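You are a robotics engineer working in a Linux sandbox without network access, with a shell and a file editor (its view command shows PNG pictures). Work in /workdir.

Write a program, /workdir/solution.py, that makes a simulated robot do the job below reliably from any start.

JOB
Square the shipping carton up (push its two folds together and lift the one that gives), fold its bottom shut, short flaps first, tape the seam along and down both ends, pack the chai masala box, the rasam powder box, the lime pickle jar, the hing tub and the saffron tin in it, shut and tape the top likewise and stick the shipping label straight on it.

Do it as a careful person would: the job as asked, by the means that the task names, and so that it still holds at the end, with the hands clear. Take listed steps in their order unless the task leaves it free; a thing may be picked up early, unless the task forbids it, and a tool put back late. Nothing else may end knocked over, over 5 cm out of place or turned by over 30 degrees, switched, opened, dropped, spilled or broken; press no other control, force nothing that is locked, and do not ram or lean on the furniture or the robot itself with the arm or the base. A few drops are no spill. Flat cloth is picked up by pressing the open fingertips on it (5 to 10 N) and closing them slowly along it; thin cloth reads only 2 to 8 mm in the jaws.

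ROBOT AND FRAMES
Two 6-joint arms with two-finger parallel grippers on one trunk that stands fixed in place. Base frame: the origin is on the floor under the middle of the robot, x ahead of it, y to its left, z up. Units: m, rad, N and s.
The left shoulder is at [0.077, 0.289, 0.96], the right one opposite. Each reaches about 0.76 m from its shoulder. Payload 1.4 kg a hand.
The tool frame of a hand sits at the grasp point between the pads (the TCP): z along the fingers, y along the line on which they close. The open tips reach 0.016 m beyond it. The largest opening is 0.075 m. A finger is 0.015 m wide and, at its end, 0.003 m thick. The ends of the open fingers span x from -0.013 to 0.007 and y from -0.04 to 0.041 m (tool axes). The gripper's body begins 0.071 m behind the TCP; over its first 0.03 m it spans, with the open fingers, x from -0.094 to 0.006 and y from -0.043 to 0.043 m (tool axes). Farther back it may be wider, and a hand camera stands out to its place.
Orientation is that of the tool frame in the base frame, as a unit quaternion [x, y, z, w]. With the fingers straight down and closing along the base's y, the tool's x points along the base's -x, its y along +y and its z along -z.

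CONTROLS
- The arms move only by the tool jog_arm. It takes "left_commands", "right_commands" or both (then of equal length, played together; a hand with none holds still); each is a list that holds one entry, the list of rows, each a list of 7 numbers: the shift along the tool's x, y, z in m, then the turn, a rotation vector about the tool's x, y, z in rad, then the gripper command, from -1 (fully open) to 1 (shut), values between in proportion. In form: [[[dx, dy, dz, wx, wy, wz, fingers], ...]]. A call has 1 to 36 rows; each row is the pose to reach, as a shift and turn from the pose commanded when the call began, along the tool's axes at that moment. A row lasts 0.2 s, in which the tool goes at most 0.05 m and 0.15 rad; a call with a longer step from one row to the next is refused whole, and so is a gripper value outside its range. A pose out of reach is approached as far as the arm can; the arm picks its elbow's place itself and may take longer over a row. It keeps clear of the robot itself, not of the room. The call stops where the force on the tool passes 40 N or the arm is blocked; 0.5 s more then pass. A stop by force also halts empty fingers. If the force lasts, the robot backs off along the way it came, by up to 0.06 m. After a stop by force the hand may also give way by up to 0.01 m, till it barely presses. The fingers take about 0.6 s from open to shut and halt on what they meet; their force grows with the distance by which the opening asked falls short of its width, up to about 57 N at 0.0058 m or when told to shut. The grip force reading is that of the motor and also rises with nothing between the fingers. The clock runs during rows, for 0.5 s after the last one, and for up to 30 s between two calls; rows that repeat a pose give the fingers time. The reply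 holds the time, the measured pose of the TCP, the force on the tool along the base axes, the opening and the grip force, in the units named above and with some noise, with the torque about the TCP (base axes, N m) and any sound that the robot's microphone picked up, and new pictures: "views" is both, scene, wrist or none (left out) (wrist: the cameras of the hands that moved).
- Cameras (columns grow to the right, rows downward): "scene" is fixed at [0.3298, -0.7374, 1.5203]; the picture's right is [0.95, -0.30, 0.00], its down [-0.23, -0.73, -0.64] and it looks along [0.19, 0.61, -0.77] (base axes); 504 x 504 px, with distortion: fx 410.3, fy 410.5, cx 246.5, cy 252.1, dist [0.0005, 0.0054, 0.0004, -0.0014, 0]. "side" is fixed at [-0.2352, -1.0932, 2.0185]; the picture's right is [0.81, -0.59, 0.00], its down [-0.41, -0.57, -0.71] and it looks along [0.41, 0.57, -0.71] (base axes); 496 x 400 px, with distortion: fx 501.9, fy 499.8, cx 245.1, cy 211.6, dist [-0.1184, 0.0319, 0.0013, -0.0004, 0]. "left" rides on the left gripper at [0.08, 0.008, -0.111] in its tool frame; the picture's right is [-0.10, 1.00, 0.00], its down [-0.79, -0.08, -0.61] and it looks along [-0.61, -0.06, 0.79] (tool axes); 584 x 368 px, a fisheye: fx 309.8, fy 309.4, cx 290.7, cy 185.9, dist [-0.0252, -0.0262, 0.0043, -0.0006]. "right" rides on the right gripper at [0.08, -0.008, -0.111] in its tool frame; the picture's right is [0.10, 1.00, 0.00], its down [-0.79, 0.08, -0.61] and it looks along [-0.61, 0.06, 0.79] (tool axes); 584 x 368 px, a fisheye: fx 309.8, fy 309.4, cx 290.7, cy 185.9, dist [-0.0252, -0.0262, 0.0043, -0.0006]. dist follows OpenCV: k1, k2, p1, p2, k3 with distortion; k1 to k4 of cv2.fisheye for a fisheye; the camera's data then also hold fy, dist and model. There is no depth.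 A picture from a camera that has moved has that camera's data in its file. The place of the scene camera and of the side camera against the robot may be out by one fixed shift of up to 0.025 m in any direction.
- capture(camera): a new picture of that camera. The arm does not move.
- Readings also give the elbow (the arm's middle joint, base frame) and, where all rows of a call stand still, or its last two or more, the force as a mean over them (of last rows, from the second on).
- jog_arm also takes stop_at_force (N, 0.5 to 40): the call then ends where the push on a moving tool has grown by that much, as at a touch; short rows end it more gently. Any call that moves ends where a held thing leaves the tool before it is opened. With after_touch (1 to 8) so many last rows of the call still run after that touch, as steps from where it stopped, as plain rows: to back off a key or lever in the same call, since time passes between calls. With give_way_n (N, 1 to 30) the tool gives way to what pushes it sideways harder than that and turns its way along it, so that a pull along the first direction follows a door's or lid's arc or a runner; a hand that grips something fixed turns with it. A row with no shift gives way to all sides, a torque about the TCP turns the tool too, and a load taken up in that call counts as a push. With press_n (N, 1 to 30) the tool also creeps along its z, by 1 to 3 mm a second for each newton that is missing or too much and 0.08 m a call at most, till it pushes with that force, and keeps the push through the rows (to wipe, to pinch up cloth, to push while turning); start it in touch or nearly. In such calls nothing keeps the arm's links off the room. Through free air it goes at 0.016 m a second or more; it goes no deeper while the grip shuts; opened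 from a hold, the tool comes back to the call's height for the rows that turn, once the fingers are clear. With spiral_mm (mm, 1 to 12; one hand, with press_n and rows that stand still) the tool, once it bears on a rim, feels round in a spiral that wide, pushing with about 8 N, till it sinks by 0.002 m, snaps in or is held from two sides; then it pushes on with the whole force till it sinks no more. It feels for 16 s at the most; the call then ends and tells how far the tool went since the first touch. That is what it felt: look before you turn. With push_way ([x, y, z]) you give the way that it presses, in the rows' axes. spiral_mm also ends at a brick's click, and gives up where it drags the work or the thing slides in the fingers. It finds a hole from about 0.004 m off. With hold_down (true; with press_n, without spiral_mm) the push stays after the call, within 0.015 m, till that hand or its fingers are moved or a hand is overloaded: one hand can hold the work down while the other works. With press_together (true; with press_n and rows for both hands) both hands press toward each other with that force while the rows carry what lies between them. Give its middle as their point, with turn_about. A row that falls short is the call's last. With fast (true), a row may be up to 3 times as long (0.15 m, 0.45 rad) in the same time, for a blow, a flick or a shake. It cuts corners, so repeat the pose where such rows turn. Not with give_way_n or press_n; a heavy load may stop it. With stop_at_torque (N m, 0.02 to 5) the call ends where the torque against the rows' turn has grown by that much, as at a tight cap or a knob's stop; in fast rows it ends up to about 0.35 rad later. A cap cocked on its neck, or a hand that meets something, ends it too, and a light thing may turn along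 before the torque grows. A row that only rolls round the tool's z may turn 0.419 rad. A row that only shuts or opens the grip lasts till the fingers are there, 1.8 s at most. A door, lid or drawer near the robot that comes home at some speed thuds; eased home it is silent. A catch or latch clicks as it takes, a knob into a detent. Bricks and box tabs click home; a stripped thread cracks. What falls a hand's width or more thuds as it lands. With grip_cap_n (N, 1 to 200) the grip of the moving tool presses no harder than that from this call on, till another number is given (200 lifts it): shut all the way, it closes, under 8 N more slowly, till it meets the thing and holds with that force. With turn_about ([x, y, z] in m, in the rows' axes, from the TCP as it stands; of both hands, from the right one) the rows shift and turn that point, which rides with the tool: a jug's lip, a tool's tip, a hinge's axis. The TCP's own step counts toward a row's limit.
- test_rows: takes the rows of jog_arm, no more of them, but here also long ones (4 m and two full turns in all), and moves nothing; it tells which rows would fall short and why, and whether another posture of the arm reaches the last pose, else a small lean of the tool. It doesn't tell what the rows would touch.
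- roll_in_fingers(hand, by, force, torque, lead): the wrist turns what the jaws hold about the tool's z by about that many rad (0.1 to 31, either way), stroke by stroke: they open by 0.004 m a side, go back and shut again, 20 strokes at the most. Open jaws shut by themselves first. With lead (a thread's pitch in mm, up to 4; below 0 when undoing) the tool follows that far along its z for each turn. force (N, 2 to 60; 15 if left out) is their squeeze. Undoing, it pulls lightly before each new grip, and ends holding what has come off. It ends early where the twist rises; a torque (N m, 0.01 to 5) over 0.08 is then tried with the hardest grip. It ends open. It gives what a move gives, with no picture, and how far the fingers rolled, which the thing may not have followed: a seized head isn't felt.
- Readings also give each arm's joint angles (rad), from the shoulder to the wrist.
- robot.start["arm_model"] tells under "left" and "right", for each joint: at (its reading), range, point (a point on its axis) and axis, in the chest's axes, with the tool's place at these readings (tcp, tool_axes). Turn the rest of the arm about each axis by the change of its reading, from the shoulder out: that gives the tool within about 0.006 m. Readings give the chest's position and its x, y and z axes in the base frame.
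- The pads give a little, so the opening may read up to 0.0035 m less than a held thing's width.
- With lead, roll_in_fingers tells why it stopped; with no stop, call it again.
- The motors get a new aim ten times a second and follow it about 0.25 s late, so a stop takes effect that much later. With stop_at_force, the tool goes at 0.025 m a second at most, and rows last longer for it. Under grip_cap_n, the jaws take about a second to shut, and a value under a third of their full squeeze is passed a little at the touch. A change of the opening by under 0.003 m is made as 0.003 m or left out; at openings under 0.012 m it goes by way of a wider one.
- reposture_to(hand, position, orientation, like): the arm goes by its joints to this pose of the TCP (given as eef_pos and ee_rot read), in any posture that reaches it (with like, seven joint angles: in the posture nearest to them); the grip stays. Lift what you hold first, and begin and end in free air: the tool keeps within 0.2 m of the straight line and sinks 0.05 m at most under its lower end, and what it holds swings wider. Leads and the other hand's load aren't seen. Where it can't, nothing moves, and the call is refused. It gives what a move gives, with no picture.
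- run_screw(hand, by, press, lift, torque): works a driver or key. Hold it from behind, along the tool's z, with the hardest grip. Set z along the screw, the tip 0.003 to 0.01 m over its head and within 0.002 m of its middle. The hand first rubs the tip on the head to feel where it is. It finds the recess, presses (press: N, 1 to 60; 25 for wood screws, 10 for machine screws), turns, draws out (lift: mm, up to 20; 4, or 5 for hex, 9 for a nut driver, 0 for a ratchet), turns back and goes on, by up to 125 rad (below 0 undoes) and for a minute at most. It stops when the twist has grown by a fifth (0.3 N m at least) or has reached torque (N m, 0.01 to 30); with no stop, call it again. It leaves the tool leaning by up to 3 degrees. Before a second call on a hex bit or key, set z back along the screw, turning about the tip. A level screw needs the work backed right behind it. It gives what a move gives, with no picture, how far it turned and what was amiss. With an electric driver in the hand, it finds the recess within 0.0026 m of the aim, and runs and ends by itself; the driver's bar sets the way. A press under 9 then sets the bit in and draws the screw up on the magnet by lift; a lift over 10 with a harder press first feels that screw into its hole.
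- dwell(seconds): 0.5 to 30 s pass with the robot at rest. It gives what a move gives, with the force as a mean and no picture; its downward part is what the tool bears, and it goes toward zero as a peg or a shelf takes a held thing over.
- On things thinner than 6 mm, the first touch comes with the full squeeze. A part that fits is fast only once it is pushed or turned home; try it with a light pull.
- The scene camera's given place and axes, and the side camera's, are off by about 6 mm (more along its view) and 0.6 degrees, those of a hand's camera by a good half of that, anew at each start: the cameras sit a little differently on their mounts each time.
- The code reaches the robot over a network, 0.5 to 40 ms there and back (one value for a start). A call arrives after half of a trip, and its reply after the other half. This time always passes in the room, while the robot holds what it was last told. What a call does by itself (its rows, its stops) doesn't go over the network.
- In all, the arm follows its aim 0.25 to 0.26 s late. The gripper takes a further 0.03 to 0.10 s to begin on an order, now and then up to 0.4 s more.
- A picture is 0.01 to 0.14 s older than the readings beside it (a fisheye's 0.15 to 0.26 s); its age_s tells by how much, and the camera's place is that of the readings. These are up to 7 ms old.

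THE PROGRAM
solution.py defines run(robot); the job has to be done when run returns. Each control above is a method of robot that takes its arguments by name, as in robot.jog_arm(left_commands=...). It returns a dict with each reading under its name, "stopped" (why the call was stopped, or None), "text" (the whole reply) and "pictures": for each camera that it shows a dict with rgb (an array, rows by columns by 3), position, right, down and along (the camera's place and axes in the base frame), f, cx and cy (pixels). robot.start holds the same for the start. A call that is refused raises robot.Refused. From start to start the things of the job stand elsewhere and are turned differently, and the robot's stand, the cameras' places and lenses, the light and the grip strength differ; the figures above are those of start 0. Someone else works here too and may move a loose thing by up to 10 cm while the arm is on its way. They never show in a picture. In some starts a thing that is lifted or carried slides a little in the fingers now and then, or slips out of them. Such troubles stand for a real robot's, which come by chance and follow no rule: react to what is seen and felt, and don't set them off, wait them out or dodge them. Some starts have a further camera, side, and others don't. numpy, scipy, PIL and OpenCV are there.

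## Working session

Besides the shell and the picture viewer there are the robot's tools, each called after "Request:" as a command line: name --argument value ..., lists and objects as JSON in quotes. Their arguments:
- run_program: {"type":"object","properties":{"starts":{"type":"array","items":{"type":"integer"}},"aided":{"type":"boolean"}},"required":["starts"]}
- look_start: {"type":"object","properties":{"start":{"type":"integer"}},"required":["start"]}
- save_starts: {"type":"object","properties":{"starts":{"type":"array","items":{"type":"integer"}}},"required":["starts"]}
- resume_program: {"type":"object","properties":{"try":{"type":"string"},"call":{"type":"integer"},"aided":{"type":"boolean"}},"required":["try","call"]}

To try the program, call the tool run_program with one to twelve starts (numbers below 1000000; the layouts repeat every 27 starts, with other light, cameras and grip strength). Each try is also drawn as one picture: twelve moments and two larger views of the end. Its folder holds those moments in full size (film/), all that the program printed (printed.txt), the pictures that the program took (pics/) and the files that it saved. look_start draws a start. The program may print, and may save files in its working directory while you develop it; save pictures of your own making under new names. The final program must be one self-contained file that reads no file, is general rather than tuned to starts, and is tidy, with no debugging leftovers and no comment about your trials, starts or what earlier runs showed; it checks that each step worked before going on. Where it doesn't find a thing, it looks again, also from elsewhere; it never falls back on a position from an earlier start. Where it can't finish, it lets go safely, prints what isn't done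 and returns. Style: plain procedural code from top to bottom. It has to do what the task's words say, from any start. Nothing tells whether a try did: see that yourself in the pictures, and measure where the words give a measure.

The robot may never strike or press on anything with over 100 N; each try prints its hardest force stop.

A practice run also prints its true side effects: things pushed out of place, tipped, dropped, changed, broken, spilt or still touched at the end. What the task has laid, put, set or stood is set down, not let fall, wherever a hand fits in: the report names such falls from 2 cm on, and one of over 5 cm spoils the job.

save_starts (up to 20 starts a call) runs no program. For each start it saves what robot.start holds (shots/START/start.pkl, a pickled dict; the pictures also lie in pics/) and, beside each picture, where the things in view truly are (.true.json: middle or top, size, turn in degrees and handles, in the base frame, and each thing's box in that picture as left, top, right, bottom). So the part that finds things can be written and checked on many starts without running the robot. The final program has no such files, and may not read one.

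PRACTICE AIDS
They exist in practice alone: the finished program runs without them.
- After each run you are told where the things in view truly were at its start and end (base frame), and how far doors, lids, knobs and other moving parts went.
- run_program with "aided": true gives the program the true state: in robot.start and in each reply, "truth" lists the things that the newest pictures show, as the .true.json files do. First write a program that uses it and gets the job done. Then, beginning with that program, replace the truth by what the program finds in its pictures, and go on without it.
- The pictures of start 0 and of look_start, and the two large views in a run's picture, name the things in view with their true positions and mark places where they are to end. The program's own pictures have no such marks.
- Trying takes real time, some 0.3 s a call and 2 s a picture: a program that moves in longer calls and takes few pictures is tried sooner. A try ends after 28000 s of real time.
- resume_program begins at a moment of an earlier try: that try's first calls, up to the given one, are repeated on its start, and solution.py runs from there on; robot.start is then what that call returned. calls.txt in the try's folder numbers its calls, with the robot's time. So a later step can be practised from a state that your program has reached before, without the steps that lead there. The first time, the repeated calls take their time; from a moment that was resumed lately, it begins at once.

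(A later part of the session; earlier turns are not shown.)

```bash
cd /workdir; cat src/scene.py src/job.py
```

```text
from carton import *

# Poses (place, heading, tilt, roll) from which the hands look over the table, and shifts of them for a second and third look.
OVERVIEW = {'left': [(0.43, 0.1, 0.97, -60, 10, -100), (0.27, 0.11, 0.97, -50, 20, -50), (0.48, 0.25, 0.95, -50, 10, 10)],
            'right': [(0.48, -0.53, 1.0, -50, 40, -100), (0.22, -0.64, 0.97, -20, 20, -10), (0.46, -0.27, 1.04, -40, 30, 10)]}
ELSEWHERE = (V(0, 0, 0), V(0.04, -0.03, 0.01), V(0.02, 0.04, -0.02))


def note(name, x):
    """Records where a thing stands on the table, also as an obstacle."""
    G.at[name] = x
    if name in GOODS:
        a, b, high, is_round, _ = GOODS[name]
        G.blocks[name] = block(placed(x, Z * high / 2), x[2], (a - 0.004 * is_round, b - 0.004 * is_round, high))
    elif name == 'gun':
        G.blocks['gun'] = block(placed(x, V(0.07, 0, 0.029)), x[2], (0.17, 0.125, 0.058))
        G.blocks['handle'] = block(placed(x, V(-0.085, -0.019, 0.023)), x[2], (0.14, 0.022, 0.046))
    elif name == 'label':
        G.blocks['feeder'] = block(placed(x, V(0.026, 0, 0.0375)), x[2], (0.12, 0.118, 0.075))
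        G.blocks['label'] = block(placed(x, Z * 0.073), x[2], (0.114, 0.076, 0.004))
    elif name == 'leaflet':
        A = rot(Z, x[2]) @ rot(Y, -math.atan2(0.265, 0.193))
        G.blocks['leaflet'] = (placed(x, V(0, 0, 0)) + A @ V(0.164, 0, -0.03), A, V(0.164, 0.22, 0.035))


def overview(hands, attempt):
    cams = []
    for i in range(3):
        travel({h: (V(*OVERVIEW[h][i][:3]) + ELSEWHERE[attempt], lean(*OVERVIEW[h][i][3:])) for h in hands}, grip=-1.0, hold=2)
        cams += [snap(h) for h in hands]
    return cams + [snap(name) for name in G.watchers]


def spot_thing(cams, name):
    return find_gun(cams) if name == 'gun' else find_label(cams) if name == 'label' else find_good(cams, name)


def find(name, first=0):
    """Looks the table over for a thing, and again from elsewhere."""
    for attempt in range(first, len(ELSEWHERE)):
        x = spot_thing(overview(['right' if name == 'gun' else 'left'], attempt), name)
        if x is not None:
            note(name, x)
            return x
    raise Trouble(f'the {name} is not to be seen')


def furnish(front, left, right):
    G.table = (front, left, right)
    G.blocks['wall'] = block((0.5, left + 0.11, 1), 0, (2, 0.1, 2))
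    G.blocks['table'] = block(((front + 1) / 2, (left + right) / 2, TABLE - 0.04), 0, (1 - front, left - right, 0.08))


def survey():
    """Finds the table's edges and everything on it."""
    G.blocks.update(wall=block((0.5, 0.46, 1), 0, (2, 0.1, 2)), stand=block((0, 0, 0.68), 0, (0.32, 0.9, 0.41)), mast=block((-0.02, 0, 1.2), 0, (0.1, 0.1, 0.7)))
    cams = overview(HANDS, 0)
    furnish(find_edge(cams, 0, 0.22, 0.40, (-0.72, 0.32)), find_edge(cams, 1, 0.52, 0.3, (0.36, 0.8)), find_edge(cams, 1, -0.95, -0.65, (0.36, 0.8)))
    note('leaflet', find_leaflet(cams))
    for name in ('gun', *GOODS, 'label'):
        x = spot_thing(cams, name)
        note(name, find(name, 1) if x is None else x)
        G.spy.thing(name)  # dev
from pack import *


def work_zone(work):
    """The room that the standing carton and the left hand need round a place."""
    c = V(*work, TABLE + 2 * RIM)
    poses = [clamp_pose('left', V(work[0] + dx, work[1], TABLE + z), 0.0, turn, 0.03) for dx, z, turn in ((-0.012, 0.1, 0), (0.02, 0.085, 85))]
    poses += [end_pose((c, deg(turn)), 0, 0.03) for turn in (0, 25, 48)]
    return room_for(poses, np.array([spot((c, deg(turn)), v, u, -0.07) for turn in (-5, 10, 25, 40, 52) for v in np.linspace(-0.085, 0.085, 5) for u in np.linspace(-0.12, 0.12, 7)]))


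def choose_places():
    """Where the carton is opened and where it is worked on, clear of the label feeder, and where the gun waits."""
    def clear(zone, enough):
        return min(enough, gaps(zone[:, :3], zone[:, 3], [G.blocks['feeder'], G.blocks['label']]).min())

    def rack_ease(x):
        return min(gun_ease(x, WORK_GRASP), gun_ease(x, gun_grasp(15, False)), x[1] - G.table[2] - 0.08, G.bench[1] - 0.335 - x[1])
    benches = [V(max(x, G.table[0] + 0.115), y) for y in np.arange(-0.2, -0.281, -0.02) for x in (0.47, 0.445, 0.42)]
    G.bench = max(benches, key=lambda place: clear(opening(V(*place, 0))[1], 0.025))
    works = [V(max(x, G.table[0] + 0.105), y) for y in np.arange(-0.14, -0.181, -0.01) for x in (0.44, 0.425, 0.41)]
    G.work = max(works, key=lambda place: clear(work_zone(place), 0.005))
    log('   clear', clear(opening(V(*G.bench, 0))[1], 1), clear(work_zone(G.work), 1))  # dev
    G.rack = max((V(x, y, deg(turn)) for y in (-0.61, -0.63, -0.59, -0.65) for x in (0.46, 0.43) for turn in (30, 25)), key=rack_ease)
    log('   places', G.bench, G.work, G.rack, np.round(G.table, 3))  # dev


def prepare():
    """Calibrates, looks round, and clears the gun and the goods out of the way."""
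    G.flat = calibrate()
    G.blocks['carton'] = block((*G.flat[:2], TABLE + 0.007), G.flat[2], (0.272, 0.41, 0.014))
    survey()
    choose_places()
    G.home = move_gun(G.rack)
    clear_away(work_zone(G.work))


def shut_bottom():
    crease_short()
    fold_short()
    fold_far()
    fold_near()


def shut_top():
    see_box(*HANDS)
    fold_short()
    fold_far()
    fold_near()


def tidy():
    if G.home is not None:
        move_gun(G.home)
    travel(LOOKOUT, grip=-1.0)


STEPS = [('clearing the table', prepare), ('squaring the carton up', square_up), ('standing it up', stand_up), ('folding its bottom shut', shut_bottom),
         ('taping the bottom', seal), ('turning it over', flip), ('packing', pack), ('folding its top shut', shut_top),
         ('taping the top', seal), ('sticking the label on', stick_label), ('putting the tape gun back', tidy)]


def let_go():
    """Ends all pushing, sets down what the hands carry, puts the gun back and draws the hands clear."""
    def leave(h):
        p, R = aim(h)
        grip = G.grip[h] if G.load[h] else min(G.grip[h], 0.0)
        go({h: [(p, R, grip, 0 * Z), (p, R), (p + Z * 0.04 - R[:, 2] * 0.02, R)]}, step=0.012)
    for step in (lambda: leave('right'), lambda: leave('left'), lambda: G.load['right'] and lay_gun(G.rack), set_aside, tidy):
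        try:
            step()
        except (Trouble, G.robot.Refused) as trouble:
            print(f'While letting go: {trouble}.')


def run(robot):
    begin(robot)
    for i, (name, step) in enumerate(STEPS):
        try:
            step()
        except (Trouble, robot.Refused) as trouble:
            print(f'Stopped while {name}: {trouble}. Not done: {", ".join(name for name, _ in STEPS[i:])}.')
            let_go()
            return
    print('The carton is packed, taped and labelled.')
```

```bash
cd /workdir; cat src/geo.py src/motion.py
```

```text
import math
import numpy as np
import cv2
from scipy.spatial.transform import Rotation as Rot

np.set_printoptions(precision=4, suppress=True, linewidth=160)
X, Y, Z = np.eye(3)
deg = math.radians


def V(*a):
    return np.array(a, float)


def unit(v):
    v = np.asarray(v, float)
    return v / np.linalg.norm(v)


def turned(v):
    return cv2.Rodrigues(np.asarray(v, float))[0]


def rot(axis, angle):
    return turned(unit(axis) * angle)


def rotvec(R):
    return Rot.from_matrix(R).as_rotvec()


def frame(z, y=None, x=None):
    z = unit(z)
    if y is None:
        y = np.cross(z, x)
    y = unit(y - z * (z @ y))
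    return np.column_stack([np.cross(y, z), y, z])


DOWN = frame(-Z, Y)
LIM = np.array([[-2.583, 3.019], [-1.535, 2.059], [0.035, 3.054], [-1.535, 1.535], [0.035, 3.106], [-2.059, 2.059]])


def ik(hand, p, R):
    s = 1.0 if hand == 'right' else -1.0
    w = p + R @ V(-0.044, 0, -0.1663) - V(0.06, -0.3 * s, 0.96)
    a = math.atan2(w[1], w[0])
    L = rot(Z, -a) @ R
    yaw = math.asin(max(-1, min(1, L[1, 2])))
    pitch = math.atan2(-L[2, 2], L[0, 2])
    if pitch < -math.pi / 2:
        pitch += 2 * math.pi
    M = (rot(Y, pitch) @ rot(Z, yaw)).T @ L
    roll = math.atan2(M[2, 1], M[1, 1])
    r = math.hypot(w[0], w[1]) - 0.02 - 0.074 * math.cos(pitch)
    h = w[2] + 0.074 * math.sin(pitch)
    l1, l2, d = 0.264, 0.25224, math.hypot(r, h)
    c = (d * d - l1 * l1 - l2 * l2) / (2 * l1 * l2)
    e = math.acos(max(-1, min(1, c)))
    q2 = math.atan2(r, h) - math.atan2(l2 * math.sin(e), l1 + l2 * math.cos(e))
    q3 = e + 0.24017
    q4 = pitch - q2 - (q3 - math.pi / 2)
    q = V(s * a, q2, q3, q4, math.pi / 2 - s * yaw, s * roll)
    margin = min((q - LIM[:, 0]).min(), (LIM[:, 1] - q).min(), e if c < 1 else (l1 + l2 - d) * 10)
    return q, margin


def fk(hand, q, jac=False):
    s = 1.0 if hand == 'right' else -1.0
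    p, R = V(0.06, -0.3 * s, 0.96), np.eye(3)
    pts, axes = [], []
    for off, ax, a in ((V(0, 0, 0), s * Z, q[0]), (V(0.02, 0, 0), Y, q[1]), (V(0, 0, 0.264), Y, q[2] - math.pi / 2),
                       (V(0.245, 0, 0.06), Y, q[3]), (V(0.074, 0, 0), -s * Z, q[4] - math.pi / 2), (V(0, 0, 0), s * X, q[5])):
        p = p + R @ off
        pts.append(p)
        axes.append(R @ ax)
        R = R @ rot(ax, a)
    p, R = p + R @ V(0.1663, 0, -0.044), R @ np.column_stack([-Z, Y, X])
    if jac:
        return p, R, np.hstack([np.cross(axes, p - np.array(pts)), axes]).T, pts
    return p, R




def cam_of(pic):
    """Camera record: place, axes (columns right, down, along) and lens."""
    A = np.column_stack([pic['right'], pic['down'], pic['along']]).astype(float)
    u, _, vt = np.linalg.svd(A)
    return dict(p=np.array(pic['position'], float), R=u @ vt, f=V(pic['f'], pic.get('fy', pic['f'])), c=V(pic['cx'], pic['cy']),
                k=np.array(pic.get('dist', [0] * 5), float), fish=pic.get('model') == 'fisheye', rgb=pic.get('rgb'))


def project(cam, P):
    Q = (np.asarray(P, float) - cam['p']) @ cam['R']
    k = cam['k']
    if cam['fish']:
        r = np.hypot(Q[..., 0], Q[..., 1]) + 1e-12
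        t = np.arctan2(r, Q[..., 2])
        u = np.minimum(t, 1.45) ** 2
        xy = Q[..., :2] * (t * (1 + u * (k[0] + u * (k[1] + u * (k[2] + u * k[3])))) / r)[..., None]
    else:
        w = np.maximum(Q[..., 2], 1e-3)
        x, y = Q[..., 0] / w, Q[..., 1] / w
        u = np.minimum(x * x + y * y, 1.5)
        g = 1 + u * (k[0] + u * (k[1] + u * k[4]))
        xy = np.stack([x * g + 2 * k[2] * x * y + k[3] * (u + 2 * x * x), y * g + k[2] * (u + 2 * y * y) + 2 * k[3] * x * y], -1)
    return xy * cam['f'] + cam['c']


def rays(cam, px):
    xy = (np.asarray(px, float) - cam['c']) / cam['f']
    k = cam['k']
    if cam['fish']:
        r = np.hypot(xy[..., 0], xy[..., 1]) + 1e-12
        t = r.copy()
        for _ in range(8):
            u = np.minimum(t, 1.45) ** 2
            t = r / (1 + u * (k[0] + u * (k[1] + u * (k[2] + u * k[3]))))
        d = np.concatenate([xy * (np.sin(t) / r)[..., None], np.cos(t)[..., None]], -1)
    else:
        x, y = xy[..., 0], xy[..., 1]
        for _ in range(8):
            u = x * x + y * y
            g = 1 + u * (k[0] + u * (k[1] + u * k[4]))
            x, y = (xy[..., 0] - 2 * k[2] * x * y - k[3] * (u + 2 * x * x)) / g, (xy[..., 1] - k[2] * (u + 2 * y * y) - 2 * k[3] * x * y) / g
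        d = np.stack([x, y, np.ones_like(x)], -1)
        d /= np.linalg.norm(d, axis=-1, keepdims=True)
    return d @ cam['R'].T


def on_plane(cam, px, z):
    d = rays(cam, px)
    return cam['p'] + d * ((z - cam['p'][2]) / d[..., 2])[..., None]
from geo import *
import re
from types import SimpleNamespace

HANDS = ('left', 'right')
SIDE = {'left': 1.0, 'right': -1.0}
SLACK = V(0.0063, 0.004, 0.009, 0.014, 0.015, 0.017)
SLACK_BY_LOAD = V(0, 0.019, 0.006, 0.009, 0.018, 0)
STIFF = V(80, 80, 80, 10, 10, 10)
BACKLASH = V(0.003, 0.0015, 0.0005, 0.0015, 0.003, 0.004)
# One arm's unknowns: joint offsets (6), sag (4), shift and turn of its root (6), shift and turn of its camera (6).
ARM_MEAN = np.r_[np.zeros(6), 0.008, 0.0, 0.012, 0.012, np.zeros(12)]
ARM_SPREAD = np.r_[0.012, 0.015, 0.02, 0.04, 0.04, 0.03, 0.008, 0.015, 0.01, 0.01, [0.008] * 3, [0.01] * 3, [0.003] * 3, [0.007] * 3]


G = SimpleNamespace()


class Trouble(Exception):
    """A step that could not be done."""


class Slipped(Trouble):
    """What a hand carried has left it."""


def log(*a):  # dev
    G.__dict__.get('say', print)(*a)  # dev


def begin(robot):
    G.robot, G.r, G.heard = robot, robot.start, ''
    G.cmd, G.q, G.way, G.bias, G.grip, G.arm, G.load, G.mount, G.push, G.point, G.held, G.empty = ({} for _ in range(12))
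    G.fixed, G.cast, G.level, G.blocks, G.at = ({} for _ in range(5))
    G.box, G.carried, G.home, G.needed = SimpleNamespace(flaps={}), None, None, np.zeros((0, 4))
    for h in HANDS:
        G.arm[h], G.load[h], G.grip[h], G.way[h] = ARM_MEAN.copy(), None, -1.0, np.zeros(6)
        G.point[h], G.held[h] = Z * 0.016, np.zeros((0, 4))
        cam, (p, R) = cam_of(G.r['pictures'][h]), read_pose(h)
        G.mount[h] = (R.T @ (cam['p'] - p), R.T @ cam['R'])
        resync(h)


def read_pose(h):
    return np.array(G.r[h + '_eef_pos'], float), Rot.from_quat(G.r[h + '_ee_rot']).as_matrix()


def weight(h, q):
    """Rough torques of the arm's own weight on its joints."""
    p, R, J, _ = fk(h, q, True)
    F = -Z * 11.8
    t = J.T @ np.r_[F, np.cross(R @ V(-0.04, 0, -0.12), F)]
    upper, fore = 0.264 * math.sin(q[1]), 0.176 * math.sin(q[1] + q[2] - 0.24)
    return V(0, (t[1] + 19.1 * upper + 12.8 * fore) / 8, (t[2] + 12.8 * fore) / 4, t[3], t[4], 0)


def unseen(h, q, way, arm):
    """What the joints truly stand beyond their readings: offsets, sag and backlash."""
    return arm[:6] + np.r_[0, arm[6:10], 0] * weight(h, q) - BACKLASH * way


def root(h):
    return V(0.06, 0.3 if h == 'left' else -0.3, 0.96)


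def place_of(h, q, arm=None):
    arm = G.arm[h] if arm is None else arm
    p, R = fk(h, q)
    B = turned(arm[13:16])
    return root(h) + B @ (p - root(h)) + arm[10:13], B @ R


def solve(h, p, R):
    B = turned(G.arm[h][13:16])
    return ik(h, root(h) + B.T @ (p - G.arm[h][10:13] - root(h)), B.T @ R)


def reach(h, p, R):
    """Joints for a pose; where the elbow or the wrist would be at its end, the hand leans outward about its working point."""
    point, axis = p + R @ G.point[h], rot(Z, deg(heading(h, p))) @ Y
    for tilt in range(21):
        B = rot(axis, -deg(tilt)) @ R
        q = solve(h, point - B @ G.point[h], B)[0]
        if q[2] > 0.5 and q[3] < LIM[3, 1] - 0.1:
            break
    G.eased = tilt  # dev
    if tilt > 8 and 'say' in vars(G) and time.time() - vars(G).get('told', 0) > 0.5: G.told = time.time(); log('   !! eased', h, tilt, p.round(3))  # dev
    return q


def joints(h):
    q = ik(h, *read_pose(h))[0]
    return q + unseen(h, q, G.way[h], G.arm[h])


def pose(h):
    return place_of(h, joints(h))


def aim(h):
    return place_of(h, G.q[h])


def resync(h):
    G.cmd[h], G.q[h], G.way[h], G.bias[h], G.push[h] = read_pose(h), joints(h), np.zeros(6), np.zeros(6), np.zeros(3)


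def unload(h):
    G.load[h], G.point[h], G.held[h] = None, Z * 0.016, np.zeros((0, 4))


def anchor(h):
    """Makes the robot's commanded pose known again: it becomes the measured one."""
    G.r = G.robot.reposture_to(hand=h, position=G.r[h + '_eef_pos'], orientation=G.r[h + '_ee_rot'], like=G.r[h + '_joint angles'])
    resync(h)


def eye(h, p, R, arm=None):
    """Place and axes of a hand's camera when the tool stands at p, R."""
    arm = G.arm[h] if arm is None else arm
    return p + R @ (G.mount[h][0] + arm[16:19]), R @ turned(arm[19:22]) @ G.mount[h][1]


def view(name):
    """The newest picture of a camera, with its calibrated place."""
    cam = cam_of(G.r['pictures'][name])
    if name in HANDS:
        cam['p'], cam['R'] = eye(name, *pose(name))
        cam['q'], cam['way'] = ik(name, *read_pose(name))[0], G.way[name]
    elif name in G.fixed:
        cam['p'], cam['R'] = G.fixed[name]
    cam['name'] = name
    return cam


def lead(h, q, way, push):
    """How far the joints' aims must lead to overcome friction, to bear the load and to push with the fingertips."""
    p, R, J, _ = fk(h, q, True)
    wrench = np.r_[push, np.cross(R @ G.point[h], push)]
    if G.load[h]:
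        F = Z * G.load[h][0] * 9.81
        wrench += np.r_[F, np.cross(R @ G.load[h][1], F)]
    torque, own = J.T @ wrench, weight(h, q)
    borne = np.abs(own - torque / V(1, 8, 4, 1, 1, 1))
    return torque / STIFF + (SLACK + SLACK_BY_LOAD * borne) * way - V(0, 0.001, 0.001, 0.002, 0, 0) - V(0, 0.003, 0, 0, 0.01, 0) * own


def between(a, b, t):
    return a[0] + (b[0] - a[0]) * t, a[1] @ turned(rotvec(a[1].T @ b[1]) * t)


def span(a, b, step, turn):
    return max(1, math.ceil(np.linalg.norm(b[0] - a[0]) / step - 1e-6), math.ceil(np.linalg.norm(rotvec(a[1].T @ b[1])) / turn - 1e-6))


def go(ways, step=0.035, turn=0.12, **kw):
    """ways: {hand: [(p, R[, grip[, push]]), ...]}; the hands pass their way points together."""
    last = {h: (*aim(h), G.grip[h], G.push[h]) for h in ways}
    track = {h: [] for h in ways}
    for i in range(max(len(w) for w in ways.values())):
        nxt = {}
        for h, w in ways.items():
            e = w[min(i, len(w) - 1)]
            nxt[h] = (*e, *last[h][len(e):])
        n = max(span(last[h], nxt[h], step, turn) for h in ways)
        for h in ways:
            for k in range(1, n + 1):
                q = reach(h, *between(last[h], nxt[h], k / n))
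                track[h].append((q, nxt[h][2], last[h][3] + (nxt[h][3] - last[h][3]) * k / n))
        last = nxt
    return drive(track, **kw)


def drive(track, again=2, **kw):
    """Plays tracks of (joints, grip[, push]), with the aims led by the joints' friction and the sag under load.

    A hard touch stops the robot although the force does not last; the rest of the track is then played again."""
    track = {h: [(*e, G.push[h])[:3] for e in entries] for h, entries in track.items()}
    steps, index, prev = [], [], dict(G.cmd)
    way, q0 = dict(G.way), dict(G.q)
    for i in range(len(next(iter(track.values())))):
        now = {}
        for h in track:
            q, g, F = track[h][i]
            way[h] = np.clip(way[h] + (q - q0[h]) / 0.004, -1, 1)
            G.bias[h] = G.bias[h] * np.exp(-np.abs(q - q0[h]) / 0.12 - np.abs(q - q0[h]).max() / 0.5)
            q0[h] = q
            qc = q - unseen(h, q, way[h], G.arm[h]) + G.bias[h] + lead(h, q, way[h], F)
            qc = np.clip(qc, LIM[:, 0] + V(0.01, 0.01, 0.26, 0.01, 0.03, 0.01), LIM[:, 1] - V(0.01, 0.01, 0.01, 0.01, 0.03, 0.01))
            now[h] = (fk(h, qc), g, q, way[h], F)
        n = max(span(prev[h], now[h][0], 0.048, 0.145) for h in track)
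        steps += [{h: (between(prev[h], now[h][0], k / n), *now[h][1:]) for h in track} for k in range(1, n + 1)]
        index += [i] * n
        prev = {h: now[h][0] for h in track}
    for i in range(0, len(steps), 36):
        part, args = steps[i:i + 36], {}
        for h in track:
            p0, R0 = G.cmd[h]
            args[h + '_commands'] = [[[*map(float, R0.T @ (s[h][0][0] - p0)), *map(float, rotvec(R0.T @ s[h][0][1])), float(s[h][1])] for s in part]]
        G.r = G.robot.jog_arm(**args, **kw)
        G.heard += G.r['text']
        ended = re.search(r'(?:stopped in|out of reach[^:]*:) row (\d+)', G.r['text'])
        row = min(len(part), int(ended[1])) - 1 if ended else len(part) - 1
        for h in track:
            G.cmd[h], G.grip[h], G.q[h], G.way[h], G.push[h] = part[row][h]
        if G.r['stopped']:
            why, holding = G.r['text'], {h: [(G.q[h], G.grip[h], G.push[h])] * 2 for h in HANDS if h not in track and G.push[h].any()}
            for h in HANDS:
                resync(h)
            if holding:
                drive(holding, 0)
            for h in re.findall(r'(left|right) hand\): the held thing left', why):
                if G.load[h]:
                    unload(h)
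                    raise Slipped(f'something slipped out of the {h} hand')
            return again > 0 and 'passed its limit' in why and drive({h: track[h][index[i + row]:] + track[h][-1:] for h in track}, again - 1, **kw)
        if ended:
            for h in re.findall(r'(left|right) hand out of reach', G.r['text']):
                anchor(h)
            return False
    return True


def together(steps, **kw):
    """Both hands go through steps of {hand: way point}."""
    return go({h: [s[h] for s in steps] for h in HANDS}, **kw)


def settle(*hands, tries=2, tol=0.002):
    """Nudges the joints until the readings agree with the aims."""
    for _ in range(tries):
        track = {}
        for h in hands:
            e = G.q[h] - joints(h)
            a, b = aim(h), pose(h)
            if np.linalg.norm(a[0] - b[0]) < tol and np.abs(e).max() < 0.012:
                continue
            big = np.abs(e) > V(0.0015, 0.0015, 0.002, 0.003, 0.004, 0.008)
            same = big & (np.sign(e) == np.sign(G.way[h]))
            G.bias[h] = np.clip(G.bias[h] + np.where(same, e, 0.5 * e * big), -0.05, 0.05)
            G.way[h] = np.where(big & ~same, np.sign(e), G.way[h])
            track[h] = [(G.q[h], G.grip[h])] * 2
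        if not track:
            break
        drive(track)


def fingers(h, g, **kw):
    return drive({h: [(G.q[h], g)] * 2}, **kw)


def fingertip(h):
    p, R = pose(h)
    return p + R @ G.point[h]


def lag(h):
    return pose(h)[0] - aim(h)[0]


def dwell(t):
    G.r = G.robot.dwell(seconds=t)


def lean(heading, tilt, roll=0.0):
    """Tool axes: fingers tilted from straight down toward a heading, then rolled (degrees)."""
    return rot(Z, deg(heading)) @ rot(Y, -deg(tilt)) @ DOWN @ rot(Z, deg(roll))


def heading(h, p):
    return math.degrees(math.atan2(p[1] - (0.3 if h == 'left' else -0.3), p[0] - 0.06))


def tip(p, R, *g):
    return (np.asarray(p, float) - R[:, 2] * 0.016, R, *g)


def swing(goals, grip=None, rate=0.11, hold=0, **kw):
    """Goes by the joints to {hand: (p, R)}."""
    end = {h: reach(h, *g[:2]) for h, g in goals.items()}
    n = 1 + int(max(np.abs(end[h] - G.q[h]).max() for h in end) / rate)
    return drive({h: [(G.q[h] + (end[h] - G.q[h]) * min(1, i / n), G.grip[h] if grip is None else grip) for i in range(1, n + hold + 1)] for h in end}, **kw)
```

```bash
cd /workdir; cat src/space.py src/vision.py src/calib.py
```

```text
from motion import *

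TABLE = 0.74
# Balls (x, y, z, radius in the tool's frame) that make up a finger, and the rest of the hand.
FINGER = np.array([(.003, .001, .012, .004), (-.009, .001, .012, .004), (.002, .003, -.008, .005), (-.018, .003, -.008, .005),
                   (0, .007, -.032, .008), (-.017, .007, -.032, .008), (-.034, .007, -.032, .008),
                   (-.004, .011, -.058, .011), (-.028, .011, -.058, .011), (-.052, .011, -.058, .011), (-.08, .011, -.07, .012)])
PALM = np.array([(x, y, -.09, .02) for x in (-.014, -.044, -.074) for y in (-.026, 0, .026)] +
                [(-.044, 0, -.125, .034), (-.044, 0, -.166, .04), (.02, 0, -.14, .01), (.052, 0, -.128, .01), (.085, 0, -.116, .019)])


def balls(h, q, width=None):
    """Centres and radii of balls that cover an arm and what it holds; the first 22 are the fingers."""
    width = 0.0375 * (1 - G.grip[h]) if width is None else width
    p, R, J, at = fk(h, q, True)
    finger = FINGER + V(0, width / 2, 0, 0)
    hand = np.vstack([finger, finger * V(1, -1, 1, 1), PALM, G.held[h]])
    up = J[3:, 4] * (1 if h == 'left' else -1)
    arm = [(*(at[4] + up * .05), .035), (*at[3], .042), (*at[2], .052)]
    arm += [(*(at[2] + (at[3] - at[2]) * t), .042) for t in (.2, .4, .6, .8)]
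    arm = np.array(arm)
    P = np.vstack([p + hand[:, :3] @ R.T, arm[:, :3]])
    return root(h) + (P - root(h)) @ turned(G.arm[h][13:16]).T + G.arm[h][10:13], np.r_[hand[:, 3], arm[:, 3]]


def whole(h, q, width=None):
    """The same with the upper arm and the arm's foot, as the other arm meets it."""
    P, r = balls(h, q, width)
    at = fk(h, q, True)[3]
    more = [at[1] + (at[2] - at[1]) * t for t in (0, .25, .5, .75)] + [root(h) - Z * .05]
    return np.vstack([P, more]), np.r_[r, [.055] * 5]


def block(centre, yaw, size):
    return np.asarray(centre, float), rot(Z, yaw), np.asarray(size, float) / 2


def gaps(P, r, blocks):
    """Each ball's distance from the nearest block."""
    best = np.full(len(P), 1.0)
    for c, A, half in blocks:
        d = np.abs((P - c) @ A) - half
        best = np.minimum(best, np.linalg.norm(np.maximum(d, 0), axis=1) + np.minimum(d.max(1), 0))
    return best - r


def other(h):
    return HANDS[1 - HANDS.index(h)]


def room(h, q, skip=(), width=None, mate=None):
    """An arm's distance from the things that are known, and from the other arm's balls."""
    P, r = balls(h, q, width)
    gap = gaps(P, r, [b for name, b in G.blocks.items() if name not in skip]).min()
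    if mate is not None:
        gap = min(gap, (np.linalg.norm(P[:, None] - mate[0], axis=2) - r[:, None] - mate[1]).min())
    return gap


def merit(h, poses, touch=(), skip=(), width=None):
    """Above zero if some poses are all in reach and clear, up to 0.025 with ease. The fingers may touch some things; others are skipped."""
    solved = [solve(h, *e[:2]) for e in poses]
    ease = min(0.025, (min(m for q, m in solved) - 0.06) * 0.08)
    for q, _ in solved if ease > 0 else ():
        P, r = balls(h, q, width)
        gap = gaps(P, r, [b for name, b in G.blocks.items() if name not in skip and name not in touch])
        ease = min(ease, gap.min(), gaps(P[22:], r[22:], [G.blocks[name] for name in touch if name in G.blocks]).min())
    return ease


def strides(way, pace):
    out = []
    for a, b in zip(way, way[1:]):
        n = 1 + int(np.abs(b - a).max() / pace)
        out += [a + (b - a) * i / n for i in range(1, n + 1)]
    return out


def route(h, goal, width, mate):
    """Joint way points to a goal that keep clear of everything; the roomiest that was found."""
    start = G.q[h]
    ends = [(q, room(h, q, (), width, mate)) for q in (start, goal)]

    def lack(way, worst):
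        most = 0.0
        steps = strides(way, 0.07)
        for q in steps[1::3] + steps[::3] + steps[2::3]:
            need = min(0.03, *(gap - 0.003 + 0.04 * np.abs(q - e).max() for e, gap in ends))
            most = max(most, need - room(h, q, (), width, mate))
            if most >= worst:
                break
        return most

    best = (lack([start, goal], 9), [start, goal])
    rng = np.random.default_rng(0)
    for i in range(250):
        if best[0] <= 0:
            break
        spread, vias = 0.03 + i * 0.001, []
        for t in ((0.5,), (0.0, 1.0), (0.2, 0.8))[i % 3]:
            p, R = place_of(h, start + (goal - start) * t)
            d = rng.normal(0, spread, 3) * V(0.6, 0.6, 0.7)
            p = p + V(d[0], d[1], abs(d[2]) + spread / 2) - R[:, 2] * spread * rng.random()
            vias += [q for q, m in (solve(h, p, between((p, R), (p, lean(heading(h, p), 45)), k)[1]) for k in (0, 0.15, 0.3, 0.6)) if m > 0.3][:1]
        way = [start, *vias, goal]
        best = min(best, (lack(way, best[0]), way), key=lambda e: e[0])
    if best[0] > 0: log('   !! route', h, round(best[0], 3), [round(e[1], 3) for e in ends])  # dev
    return best[1]


def travel(goals, grip=None, pace=0.11, hold=1, **kw):
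    """Takes the hands by their joints to {hand: (p, R)}, round what is in the way."""
    end = {h: reach(h, *g[:2]) for h, g in goals.items()}
    grips = {h: G.grip[h] if grip is None else grip for h in end}
    width = {h: 0.0375 * (1 - min(grips[h], G.grip[h])) for h in end}
    if len(end) == 2:
        ways = {h: strides(route(h, end[h], width[h], None), pace) for h in end}
        n = max(map(len, ways.values()))
        ways = {h: [w[min(i, len(w) - 1)] for i in range(n + hold)] for h, w in ways.items()}
        apart = [room('left', a, G.blocks, width['left'], whole('right', b, width['right'])) for a, b in zip(ways['left'], ways['right'])]
        if min(apart) > min(0.04, apart[0] - 0.005, apart[-1] - 0.005):
            return drive({h: [(q, grips[h]) for q in ways[h]] for h in end}, 0, **kw)
    for h in sorted(end, key=lambda h: -room(h, end[h], G.blocks, width[h], whole(other(h), G.q[other(h)]))):
        way = strides(route(h, end[h], width[h], whole(other(h), G.q[other(h)])), pace)
        if not drive({h: [(q, grips[h]) for q in way + way[-1:] * hold]}, 0, **kw):
            return False
    return True
from space import *
from scipy.ndimage import map_coordinates
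from scipy.optimize import least_squares

LONG, WIDE, FLAP, CARD = 0.24, 0.17, 0.085, 0.004


def snap(name):
    """A new picture, with the balls of the white arm links and of what the right hand holds, which hide things."""
    G.r = {**G.r, **G.robot.capture(camera=name)}
    arms = {h: np.column_stack(whole(h, joints(h))) for h in HANDS}
    return dict(view(name), arms=np.vstack([arms['left'][-9:], arms['right'][-9:], arms['right'][-12 - len(G.held['right']):-12]]))


def unhidden(cam):
    """One where a picture is not covered by the arms, else zero."""
    mask = np.ones(cam['rgb'].shape[:2], np.float32)
    for ball in cam.get('arms', ()):
        ray = ball[:3] - cam['p']
        if ray @ cam['R'][:, 2] > ball[3] + 0.03:
            rim = drum(0, 0, ball[3] * 1.1, 0, 0) @ frame(ray, cam['R'][:, 1]).T
            cv2.fillConvexPoly(mask, cv2.convexHull(np.clip(project(cam, ball[:3] + rim), -3e3, 3e3).astype(np.int32)), 0)
    return mask


def cuboid(x0, x1, y0, y1, z0, z1):
    return np.array([(x, y, z) for x in (x0, x1) for y in (y0, y1) for z in (z0, z1)])


def drum(x, y, r, z0, z1):
    return np.array([(x + r * math.cos(a), y + r * math.sin(a), z) for a in np.arange(16) * math.pi / 8 for z in (z0, z1)])


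def learn_cast(cam):
    """The camera's colour cast, taken from the grey table top."""
    P = np.array([[x, y, TABLE] for x in np.arange(0.34, 0.8, 0.01) for y in np.arange(-0.7, 0.36, 0.01)])
    px = project(cam, P)
    im = cv2.GaussianBlur(cam['rgb'].astype(np.float32), (0, 0), 1.5)
    px = px[in_view(cam, px, 5)].astype(int)
    c = np.log(im[px[:, 1], px[:, 0]] + 4)
    d = np.stack([c[:, 0] - c[:, 1], c[:, 2] - c[:, 1]], 1)[(c[:, 1] > math.log(80)) & (c[:, 1] < math.log(195))]
    d = d[(d[:, 0] - d[:, 1] < 0.33) & (np.abs(d) < 0.25).all(1)]
    m = np.median(d, 0)
    m = np.median(d[np.abs(d - m).max(1) < 0.05], 0)
    G.cast[cam['name']] = np.exp(-V(m[0], 0, m[1])).astype(np.float32)


def in_view(cam, px, border):
    H, W = cam['rgb'].shape[:2]
    return (px[..., 0] > border) & (px[..., 0] < W - 1 - border) & (px[..., 1] > border) & (px[..., 1] < H - 1 - border)


def brown(cam):
    """Adds white-balanced colour maps to a view; returns red minus blue, which is about zero on the table."""
    if 'brown' not in cam:
        im = cv2.GaussianBlur(cam['rgb'].astype(np.float32), (0, 0), 0.7) * G.cast[cam['name']]
        lg = np.log(im + 4)
        cam.update(im=im, brown=im[..., 0] - im[..., 2], rb=lg[..., 0] - lg[..., 2], rg=lg[..., 0] - lg[..., 1])
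    return cam['brown']


def is_card(rb, rg):
    return (rb > 0.32) & (rb < 0.9) & (rg > 0.09) & (rg < 0.36) & (rg < 0.62 * rb)


def sample(img, px):
    return map_coordinates(img, [px[..., 1], px[..., 0]], order=1, mode='nearest')


def flat_edges(m=(0.136, 0.132, 0.003, 0.003)):
    """Outline of the flat carton's upper face: points, edge directions, outward directions (x to the top, y to the left fold)."""
    lo, sh, g1, g2 = m
    def z(y):
        return 0.0139 - max(0.0, y - 0.035) * 0.035
    segs = []
    for s in (-1, 1):
        segs += [((s * lo, -0.205 + g1), (s * lo, 0.035 - g1), s * X), ((s * sh, 0.035 + g2), (s * sh, 0.205 - g2), s * X),
                 ((s * 0.053, -0.205 + g1), (s * lo, -0.205 + g1), -Y), ((s * 0.05, 0.205 - g2), (s * sh, 0.205 - g2), Y)]
    segs += [((-0.049, -0.205), (0.049, -0.205), -Y), ((-0.045, 0.205), (0.045, 0.205), Y)]
    P, D, N = [], [], []
    for (a, b, n), k in zip(segs, [14, 10, 6, 6] * 2 + [6, 6]):
        a, b = V(*a, z(a[1])), V(*b, z(b[1]))
        for t in (np.arange(k) + 0.5) / k:
            P.append(a + (b - a) * t)
            D.append(unit(b - a))
            N.append(n)
    return np.array(P), np.array(D), np.array(N)


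def find_edges(cam, P, D, N, reach):
    """Searches across each projected edge for the step from card to something else."""
    f = brown(cam)
    px = project(cam, P)
    t = project(cam, P + D * 0.002) - px
    n = np.stack([t[:, 1], -t[:, 0]], 1) / (np.linalg.norm(t, axis=1, keepdims=True) + 1e-9)
    n *= np.sign(((project(cam, P + N * 0.002) - px) * n).sum(1) + 1e-12)[:, None]
    s = np.arange(-reach - 4, reach + 4.01, 0.5)
    Q = px[:, None] + n[:, None] * s[None, :, None]
    v = sample(f, Q)
    g = v[:, :-4] - v[:, 4:]
    k = np.arange(8, len(s) - 8)
    inner, outer = Q[:, k - 6], Q[:, k + 8]
    rb, rg = sample(cam['rb'], inner), sample(cam['rg'], inner)
    card = is_card(rb, rg)
    score = g[:, k - 2] * card * (1 - 0.4 * np.abs(s[k]) / (reach + 1))
    best = score.argmax(1)
    i, j = np.arange(len(P)), k[best] - 2
    a, b, c = g[i, j - 1], g[i, j], g[i, j + 1]
    off = s[k[best]] + 0.25 * np.clip((a - c) / np.minimum(a - 2 * b + c, -1e-6), -2, 2)
    hit = px + n * off[:, None]
    inside = sample(f, hit - n * 3)
    far = sample(cam['im'][..., 1], hit + n * 7)
    ok = (score[i, best] > 0.2 * inside) & (inside > 18) & (far > 0.42 * sample(cam['im'][..., 1], hit - n * 3))
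    ok &= in_view(cam, hit, 4) & (((P - cam['p']) @ cam['R'][:, 2]) > 0.02)
    return ok, hit, n


def ground(x0, x1, y0, y1, z, cell):
    xs, ys = np.arange(x0, x1, cell), np.arange(y0, y1, cell)
    return np.stack([*np.meshgrid(xs, ys, indexing='ij'), np.full((len(xs), len(ys)), z)], -1)


def find_flat(cams):
    """Place (x, y, turn) of the flat carton from whole pictures, or None."""
    P = ground(0.1, 0.95, -0.7, 0.3, TABLE + 0.012, 0.005)
    vote = np.zeros(P.shape[:2], np.float32)
    for cam in cams:
        brown(cam)
        px = project(cam, P)
        rb, rg, g = sample(cam['rb'], px), sample(cam['rg'], px), sample(cam['im'][..., 1], px)
        vote += in_view(cam, px, 2) * (g > 60) * (is_card(rb, rg) * 1.0 - (np.abs(rb) < 0.15) * (g < 200))
    k = np.arange(-56, 57) * 0.005
    a, b = np.meshgrid(k, k, indexing='ij')
    best = (0, None)
    for t in np.radians(np.arange(-90, 90, 2)):
        u, v = np.abs(a * math.cos(t) + b * math.sin(t)), np.abs(b * math.cos(t) - a * math.sin(t))
        inner, outer = (u < 0.134) & (v < 0.204), (u < 0.164) & (v < 0.234)
        score = cv2.filter2D(vote, -1, (inner * 2.0 - outer).astype(np.float32) / outer.sum(), borderType=cv2.BORDER_CONSTANT)
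        i = np.unravel_index(score.argmax(), score.shape)
        if score[i] > best[0]:
            best = (score[i], V(*P[i][:2], t))
    return best[1] if best[0] > 0.35 * len(cams) else None


def slot_side(cam, flat):
    """Positive if the dark slots between the flaps lie on the side where the model has them."""
    def dark(y):
        P = np.array([[[s * u, y + d, 0.012] for d in np.arange(-0.014, 0.0141, 0.001)] for s in (-1, 1) for u in np.linspace(0.062, 0.122, 7)])
        px = project(cam, V(*flat[:2], TABLE) + P @ rot(Z, flat[2]).T)
        g, ok = sample(cam['im'][..., 1], px), is_card(sample(cam['rb'], px), sample(cam['rg'], px)) & in_view(cam, px, 2)
        return ((1 - g.min(1) / np.median(g, 1)) * (ok[:, 0] & ok[:, -1])).sum()
    return dark(0.035) - dark(-0.035)


def nudged(cam, x):
    return dict(cam, p=cam['p'] + x[:3], R=turned(x[3:6]) @ cam['R'])


def sight_flat(cam, flat, reaches=(36, 28, 18, 10, 5, 3)):
    """The camera's place in the flat carton's frame, with the root of its information matrix, or None."""
    brown(cam)
    P, D, N = flat_edges()
    A = rot(Z, flat[2])
    cam, x = dict(cam, p=A.T @ (cam['p'] - V(*flat[:2], TABLE)), R=A.T @ cam['R']), np.zeros(6)
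    for reach in reaches:
        ok, hit, n = find_edges(nudged(cam, x), P, D, N, reach)
        if ok.sum() < 25:
            return None
        fit = least_squares(lambda x: np.r_[((project(nudged(cam, x), P[ok]) - hit[ok]) * n[ok]).sum(1), x * reach / V(.2, .2, .2, 1, 1, 1)],
                            x, loss='cauchy', f_scale=max(0.4, reach / 8), max_nfev=12)
        x = fit.x
    good = np.abs(fit.fun[:-6]) < 1.0
    if good.sum() < 40 or good.mean() < 0.75:
        return None
    cam = nudged(cam, x)
    keep = np.nonzero(ok)[0][good]
    J = np.stack([((project(nudged(cam, e * 1e-5), P[keep]) - project(cam, P[keep])) * n[keep]).sum(1) / 1e-5 for e in np.eye(6)], 1)
    cov = np.linalg.inv(J.T @ J + np.eye(6)) * 1.5 ** 2 + np.diag(V(.0008, .0008, .0008, .002, .002, .002) ** 2)
    return cam['p'], cam['R'], np.linalg.cholesky(np.linalg.inv(cov)).T


def finger_tip(cams):
    """Picture place of the shut fingertips; only the gripper is dark in all of a hand's pictures."""
    g = np.percentile([c['rgb'][110:200, 250:335].astype(np.float32).mean(2) for c in cams], 70, axis=0)
    g = cv2.resize(g, None, fx=4, fy=4, interpolation=cv2.INTER_LINEAR)
    body = g < (np.median(g[300:, 140:200]) + np.median(g[:60])) / 2
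    n, lab = cv2.connectedComponents(body.astype(np.uint8))
    body = lab == np.bincount(lab[-1][lab[-1] > 0]).argmax()
    top = int(np.argmax(body.sum(1) >= 16))
    return V(250 + (np.nonzero(body[top + 6:top + 18])[1].mean() + 0.5) / 4 - 0.5, 110 + top / 4 - 0.5)


def adjust(shots, tips, flat):
    """Fits both arms' unknowns and the carton's place to the hand cameras' sightings of the flat carton."""
    def misfit(x):
        A, c = rot(Z, x[46]), V(x[44], x[45], TABLE)
        out = []
        for i, h in enumerate(HANDS):
            arm = x[22 * i:22 * i + 22]
            sag_of = np.r_[0, arm[6:10], 0]
            for s in shots:
                if s['name'] == h and s['seen']:
                    p, R = eye(h, *place_of(h, s['q'] + arm[:6] + sag_of * s['weight'] - BACKLASH * s['way'], arm), arm)
                    out.append(s['seen'][2] @ np.r_[A.T @ (p - c) - s['seen'][0], cv2.Rodrigues(A.T @ R @ s['seen'][1].T)[0].ravel()])
            p, R = eye(h, np.zeros(3), np.eye(3), arm)
            out.append((project(dict(tips[h][0], p=p, R=R), V(0.0055, 0, 0.016)) - tips[h][1]) / 1.0)
            out.append((arm - ARM_MEAN) / ARM_SPREAD)
            out.append((place_of(h, usual[h] + arm[:6] + sag_of * load[h], arm)[0] - fk(h, usual[h])[0]) / 0.005)
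        return np.concatenate(out)
    usual = {h: ik(h, root(h) * V(1, 0.5, 0) + V(0.36, 0, 0.85), lean(0, 15))[0] for h in HANDS}
    load = {h: weight(h, usual[h]) for h in HANDS}
    for s in shots:
        s['weight'] = weight(s['name'], s['q'])
    fit = least_squares(misfit, np.r_[G.arm['left'], G.arm['right'], flat], loss='soft_l1', f_scale=2.0, x_scale=np.r_[ARM_SPREAD, ARM_SPREAD, .01, .01, .02], max_nfev=10)
    G.arm = {'left': fit.x[:22], 'right': fit.x[22:44]}
    for s in shots:
        s['p'], s['R'] = eye(s['name'], *place_of(s['name'], s['q'] + unseen(s['name'], s['q'], s['way'], G.arm[s['name']])))
    return fit.x[44:], math.sqrt((fit.fun ** 2).mean())
from vision import *

# Poses (place, heading, tilt, roll) from which the hands look at the flat carton to calibrate the arms.
SURVEY = {'left': [(0.55, 0.1, 0.91, -20, 20, 30), (0.28, 0.12, 0.92, -30, 0, 90), (0.33, 0.17, 0.91, -110, 50, -10),
                   (0.55, 0.08, 0.99, -60, 70, 80), (0.42, 0.1, 0.94, -20, 70, 70), (0.47, 0.08, 0.92, -10, 60, 60),
                   (0.29, 0.03, 1.0, -90, 60, -70), (0.39, 0.16, 0.94, -100, 50, -110), (0.41, 0.08, 0.94, -110, 10, -120)],
          'right': [(0.33, -0.19, 0.91, -120, 10, -90), (0.46, -0.19, 1.06, 30, 50, 110), (0.31, -0.54, 0.91, 100, 10, 110),
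                    (0.5, -0.44, 0.91, 60, 50, 10), (0.33, -0.35, 0.91, 70, 50, 10), (0.29, -0.4, 0.98, 40, 0, -40),
                    (0.58, -0.31, 1.07, -20, 30, -110), (0.41, -0.39, 0.91, 10, 60, -60), (0.39, -0.39, 0.92, -30, 40, -70)]}


def locate_flat():
    """The flat carton as the fixed camera sees it now, or None."""
    cam = snap('scene')
    flat = find_flat([cam])
    if flat is not None and slot_side(cam, flat) < 0:
        flat[2] += math.pi
    return flat


def place_fixed(name, flat):
    """Corrects a fixed camera's place by its view of the flat carton."""
    cam = snap(name)
    seen = sight_flat(cam, flat)
    if seen:
        A, c = rot(Z, flat[2]), V(*flat[:2], TABLE)
        gap = np.r_[seen[0] - A.T @ (cam['p'] - c), rotvec(seen[1] @ cam['R'].T @ A)]
        W = seen[2].T @ seen[2]
        x = np.linalg.solve(W + np.diag(V(.015, .015, .015, .008, .008, .008) ** -2), W @ gap)
        G.fixed[name] = (cam['p'] + A @ x[:3], turned(A @ x[3:]) @ cam['R'])


def calibrate():
    """Calibrates arms and cameras on the flat carton; returns the carton's place."""
    for name in G.r['pictures']:
        learn_cast(view(name))
    G.watchers = [name for name in G.r['pictures'] if name not in HANDS]
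    flat = locate_flat()
    shots = []
    for i in range(len(SURVEY['left'])):
        swing({h: (V(*SURVEY[h][i][:3]), lean(*SURVEY[h][i][3:])) for h in HANDS}, grip=1.0, hold=2, views='wrist')
        shots += [view(h) for h in HANDS]
    G.empty = {h: G.r[h + '_grasp_force'] for h in HANDS}
    for s in shots:
        s['seen'] = sight_flat(s, flat)
    own = {h: [s for s in shots if s['name'] == h] for h in HANDS}
    flat, rms = adjust(shots, {h: (own[h][0], finger_tip(own[h])) for h in HANDS}, flat)
    log('calibrated', flat, rms, [sum(s['seen'] is not None for s in own[h]) for h in HANDS], G.empty)  # dev
    G.spy.framed(flat)  # dev
    for h in HANDS:
        resync(h)
    swing({'left': (V(0.3, 0.2, 1.0), lean(-20, 25)), 'right': (V(0.28, -0.42, 1.0), lean(-20, 20))})
    for name in G.watchers:
        place_fixed(name, flat)
    return flat
```

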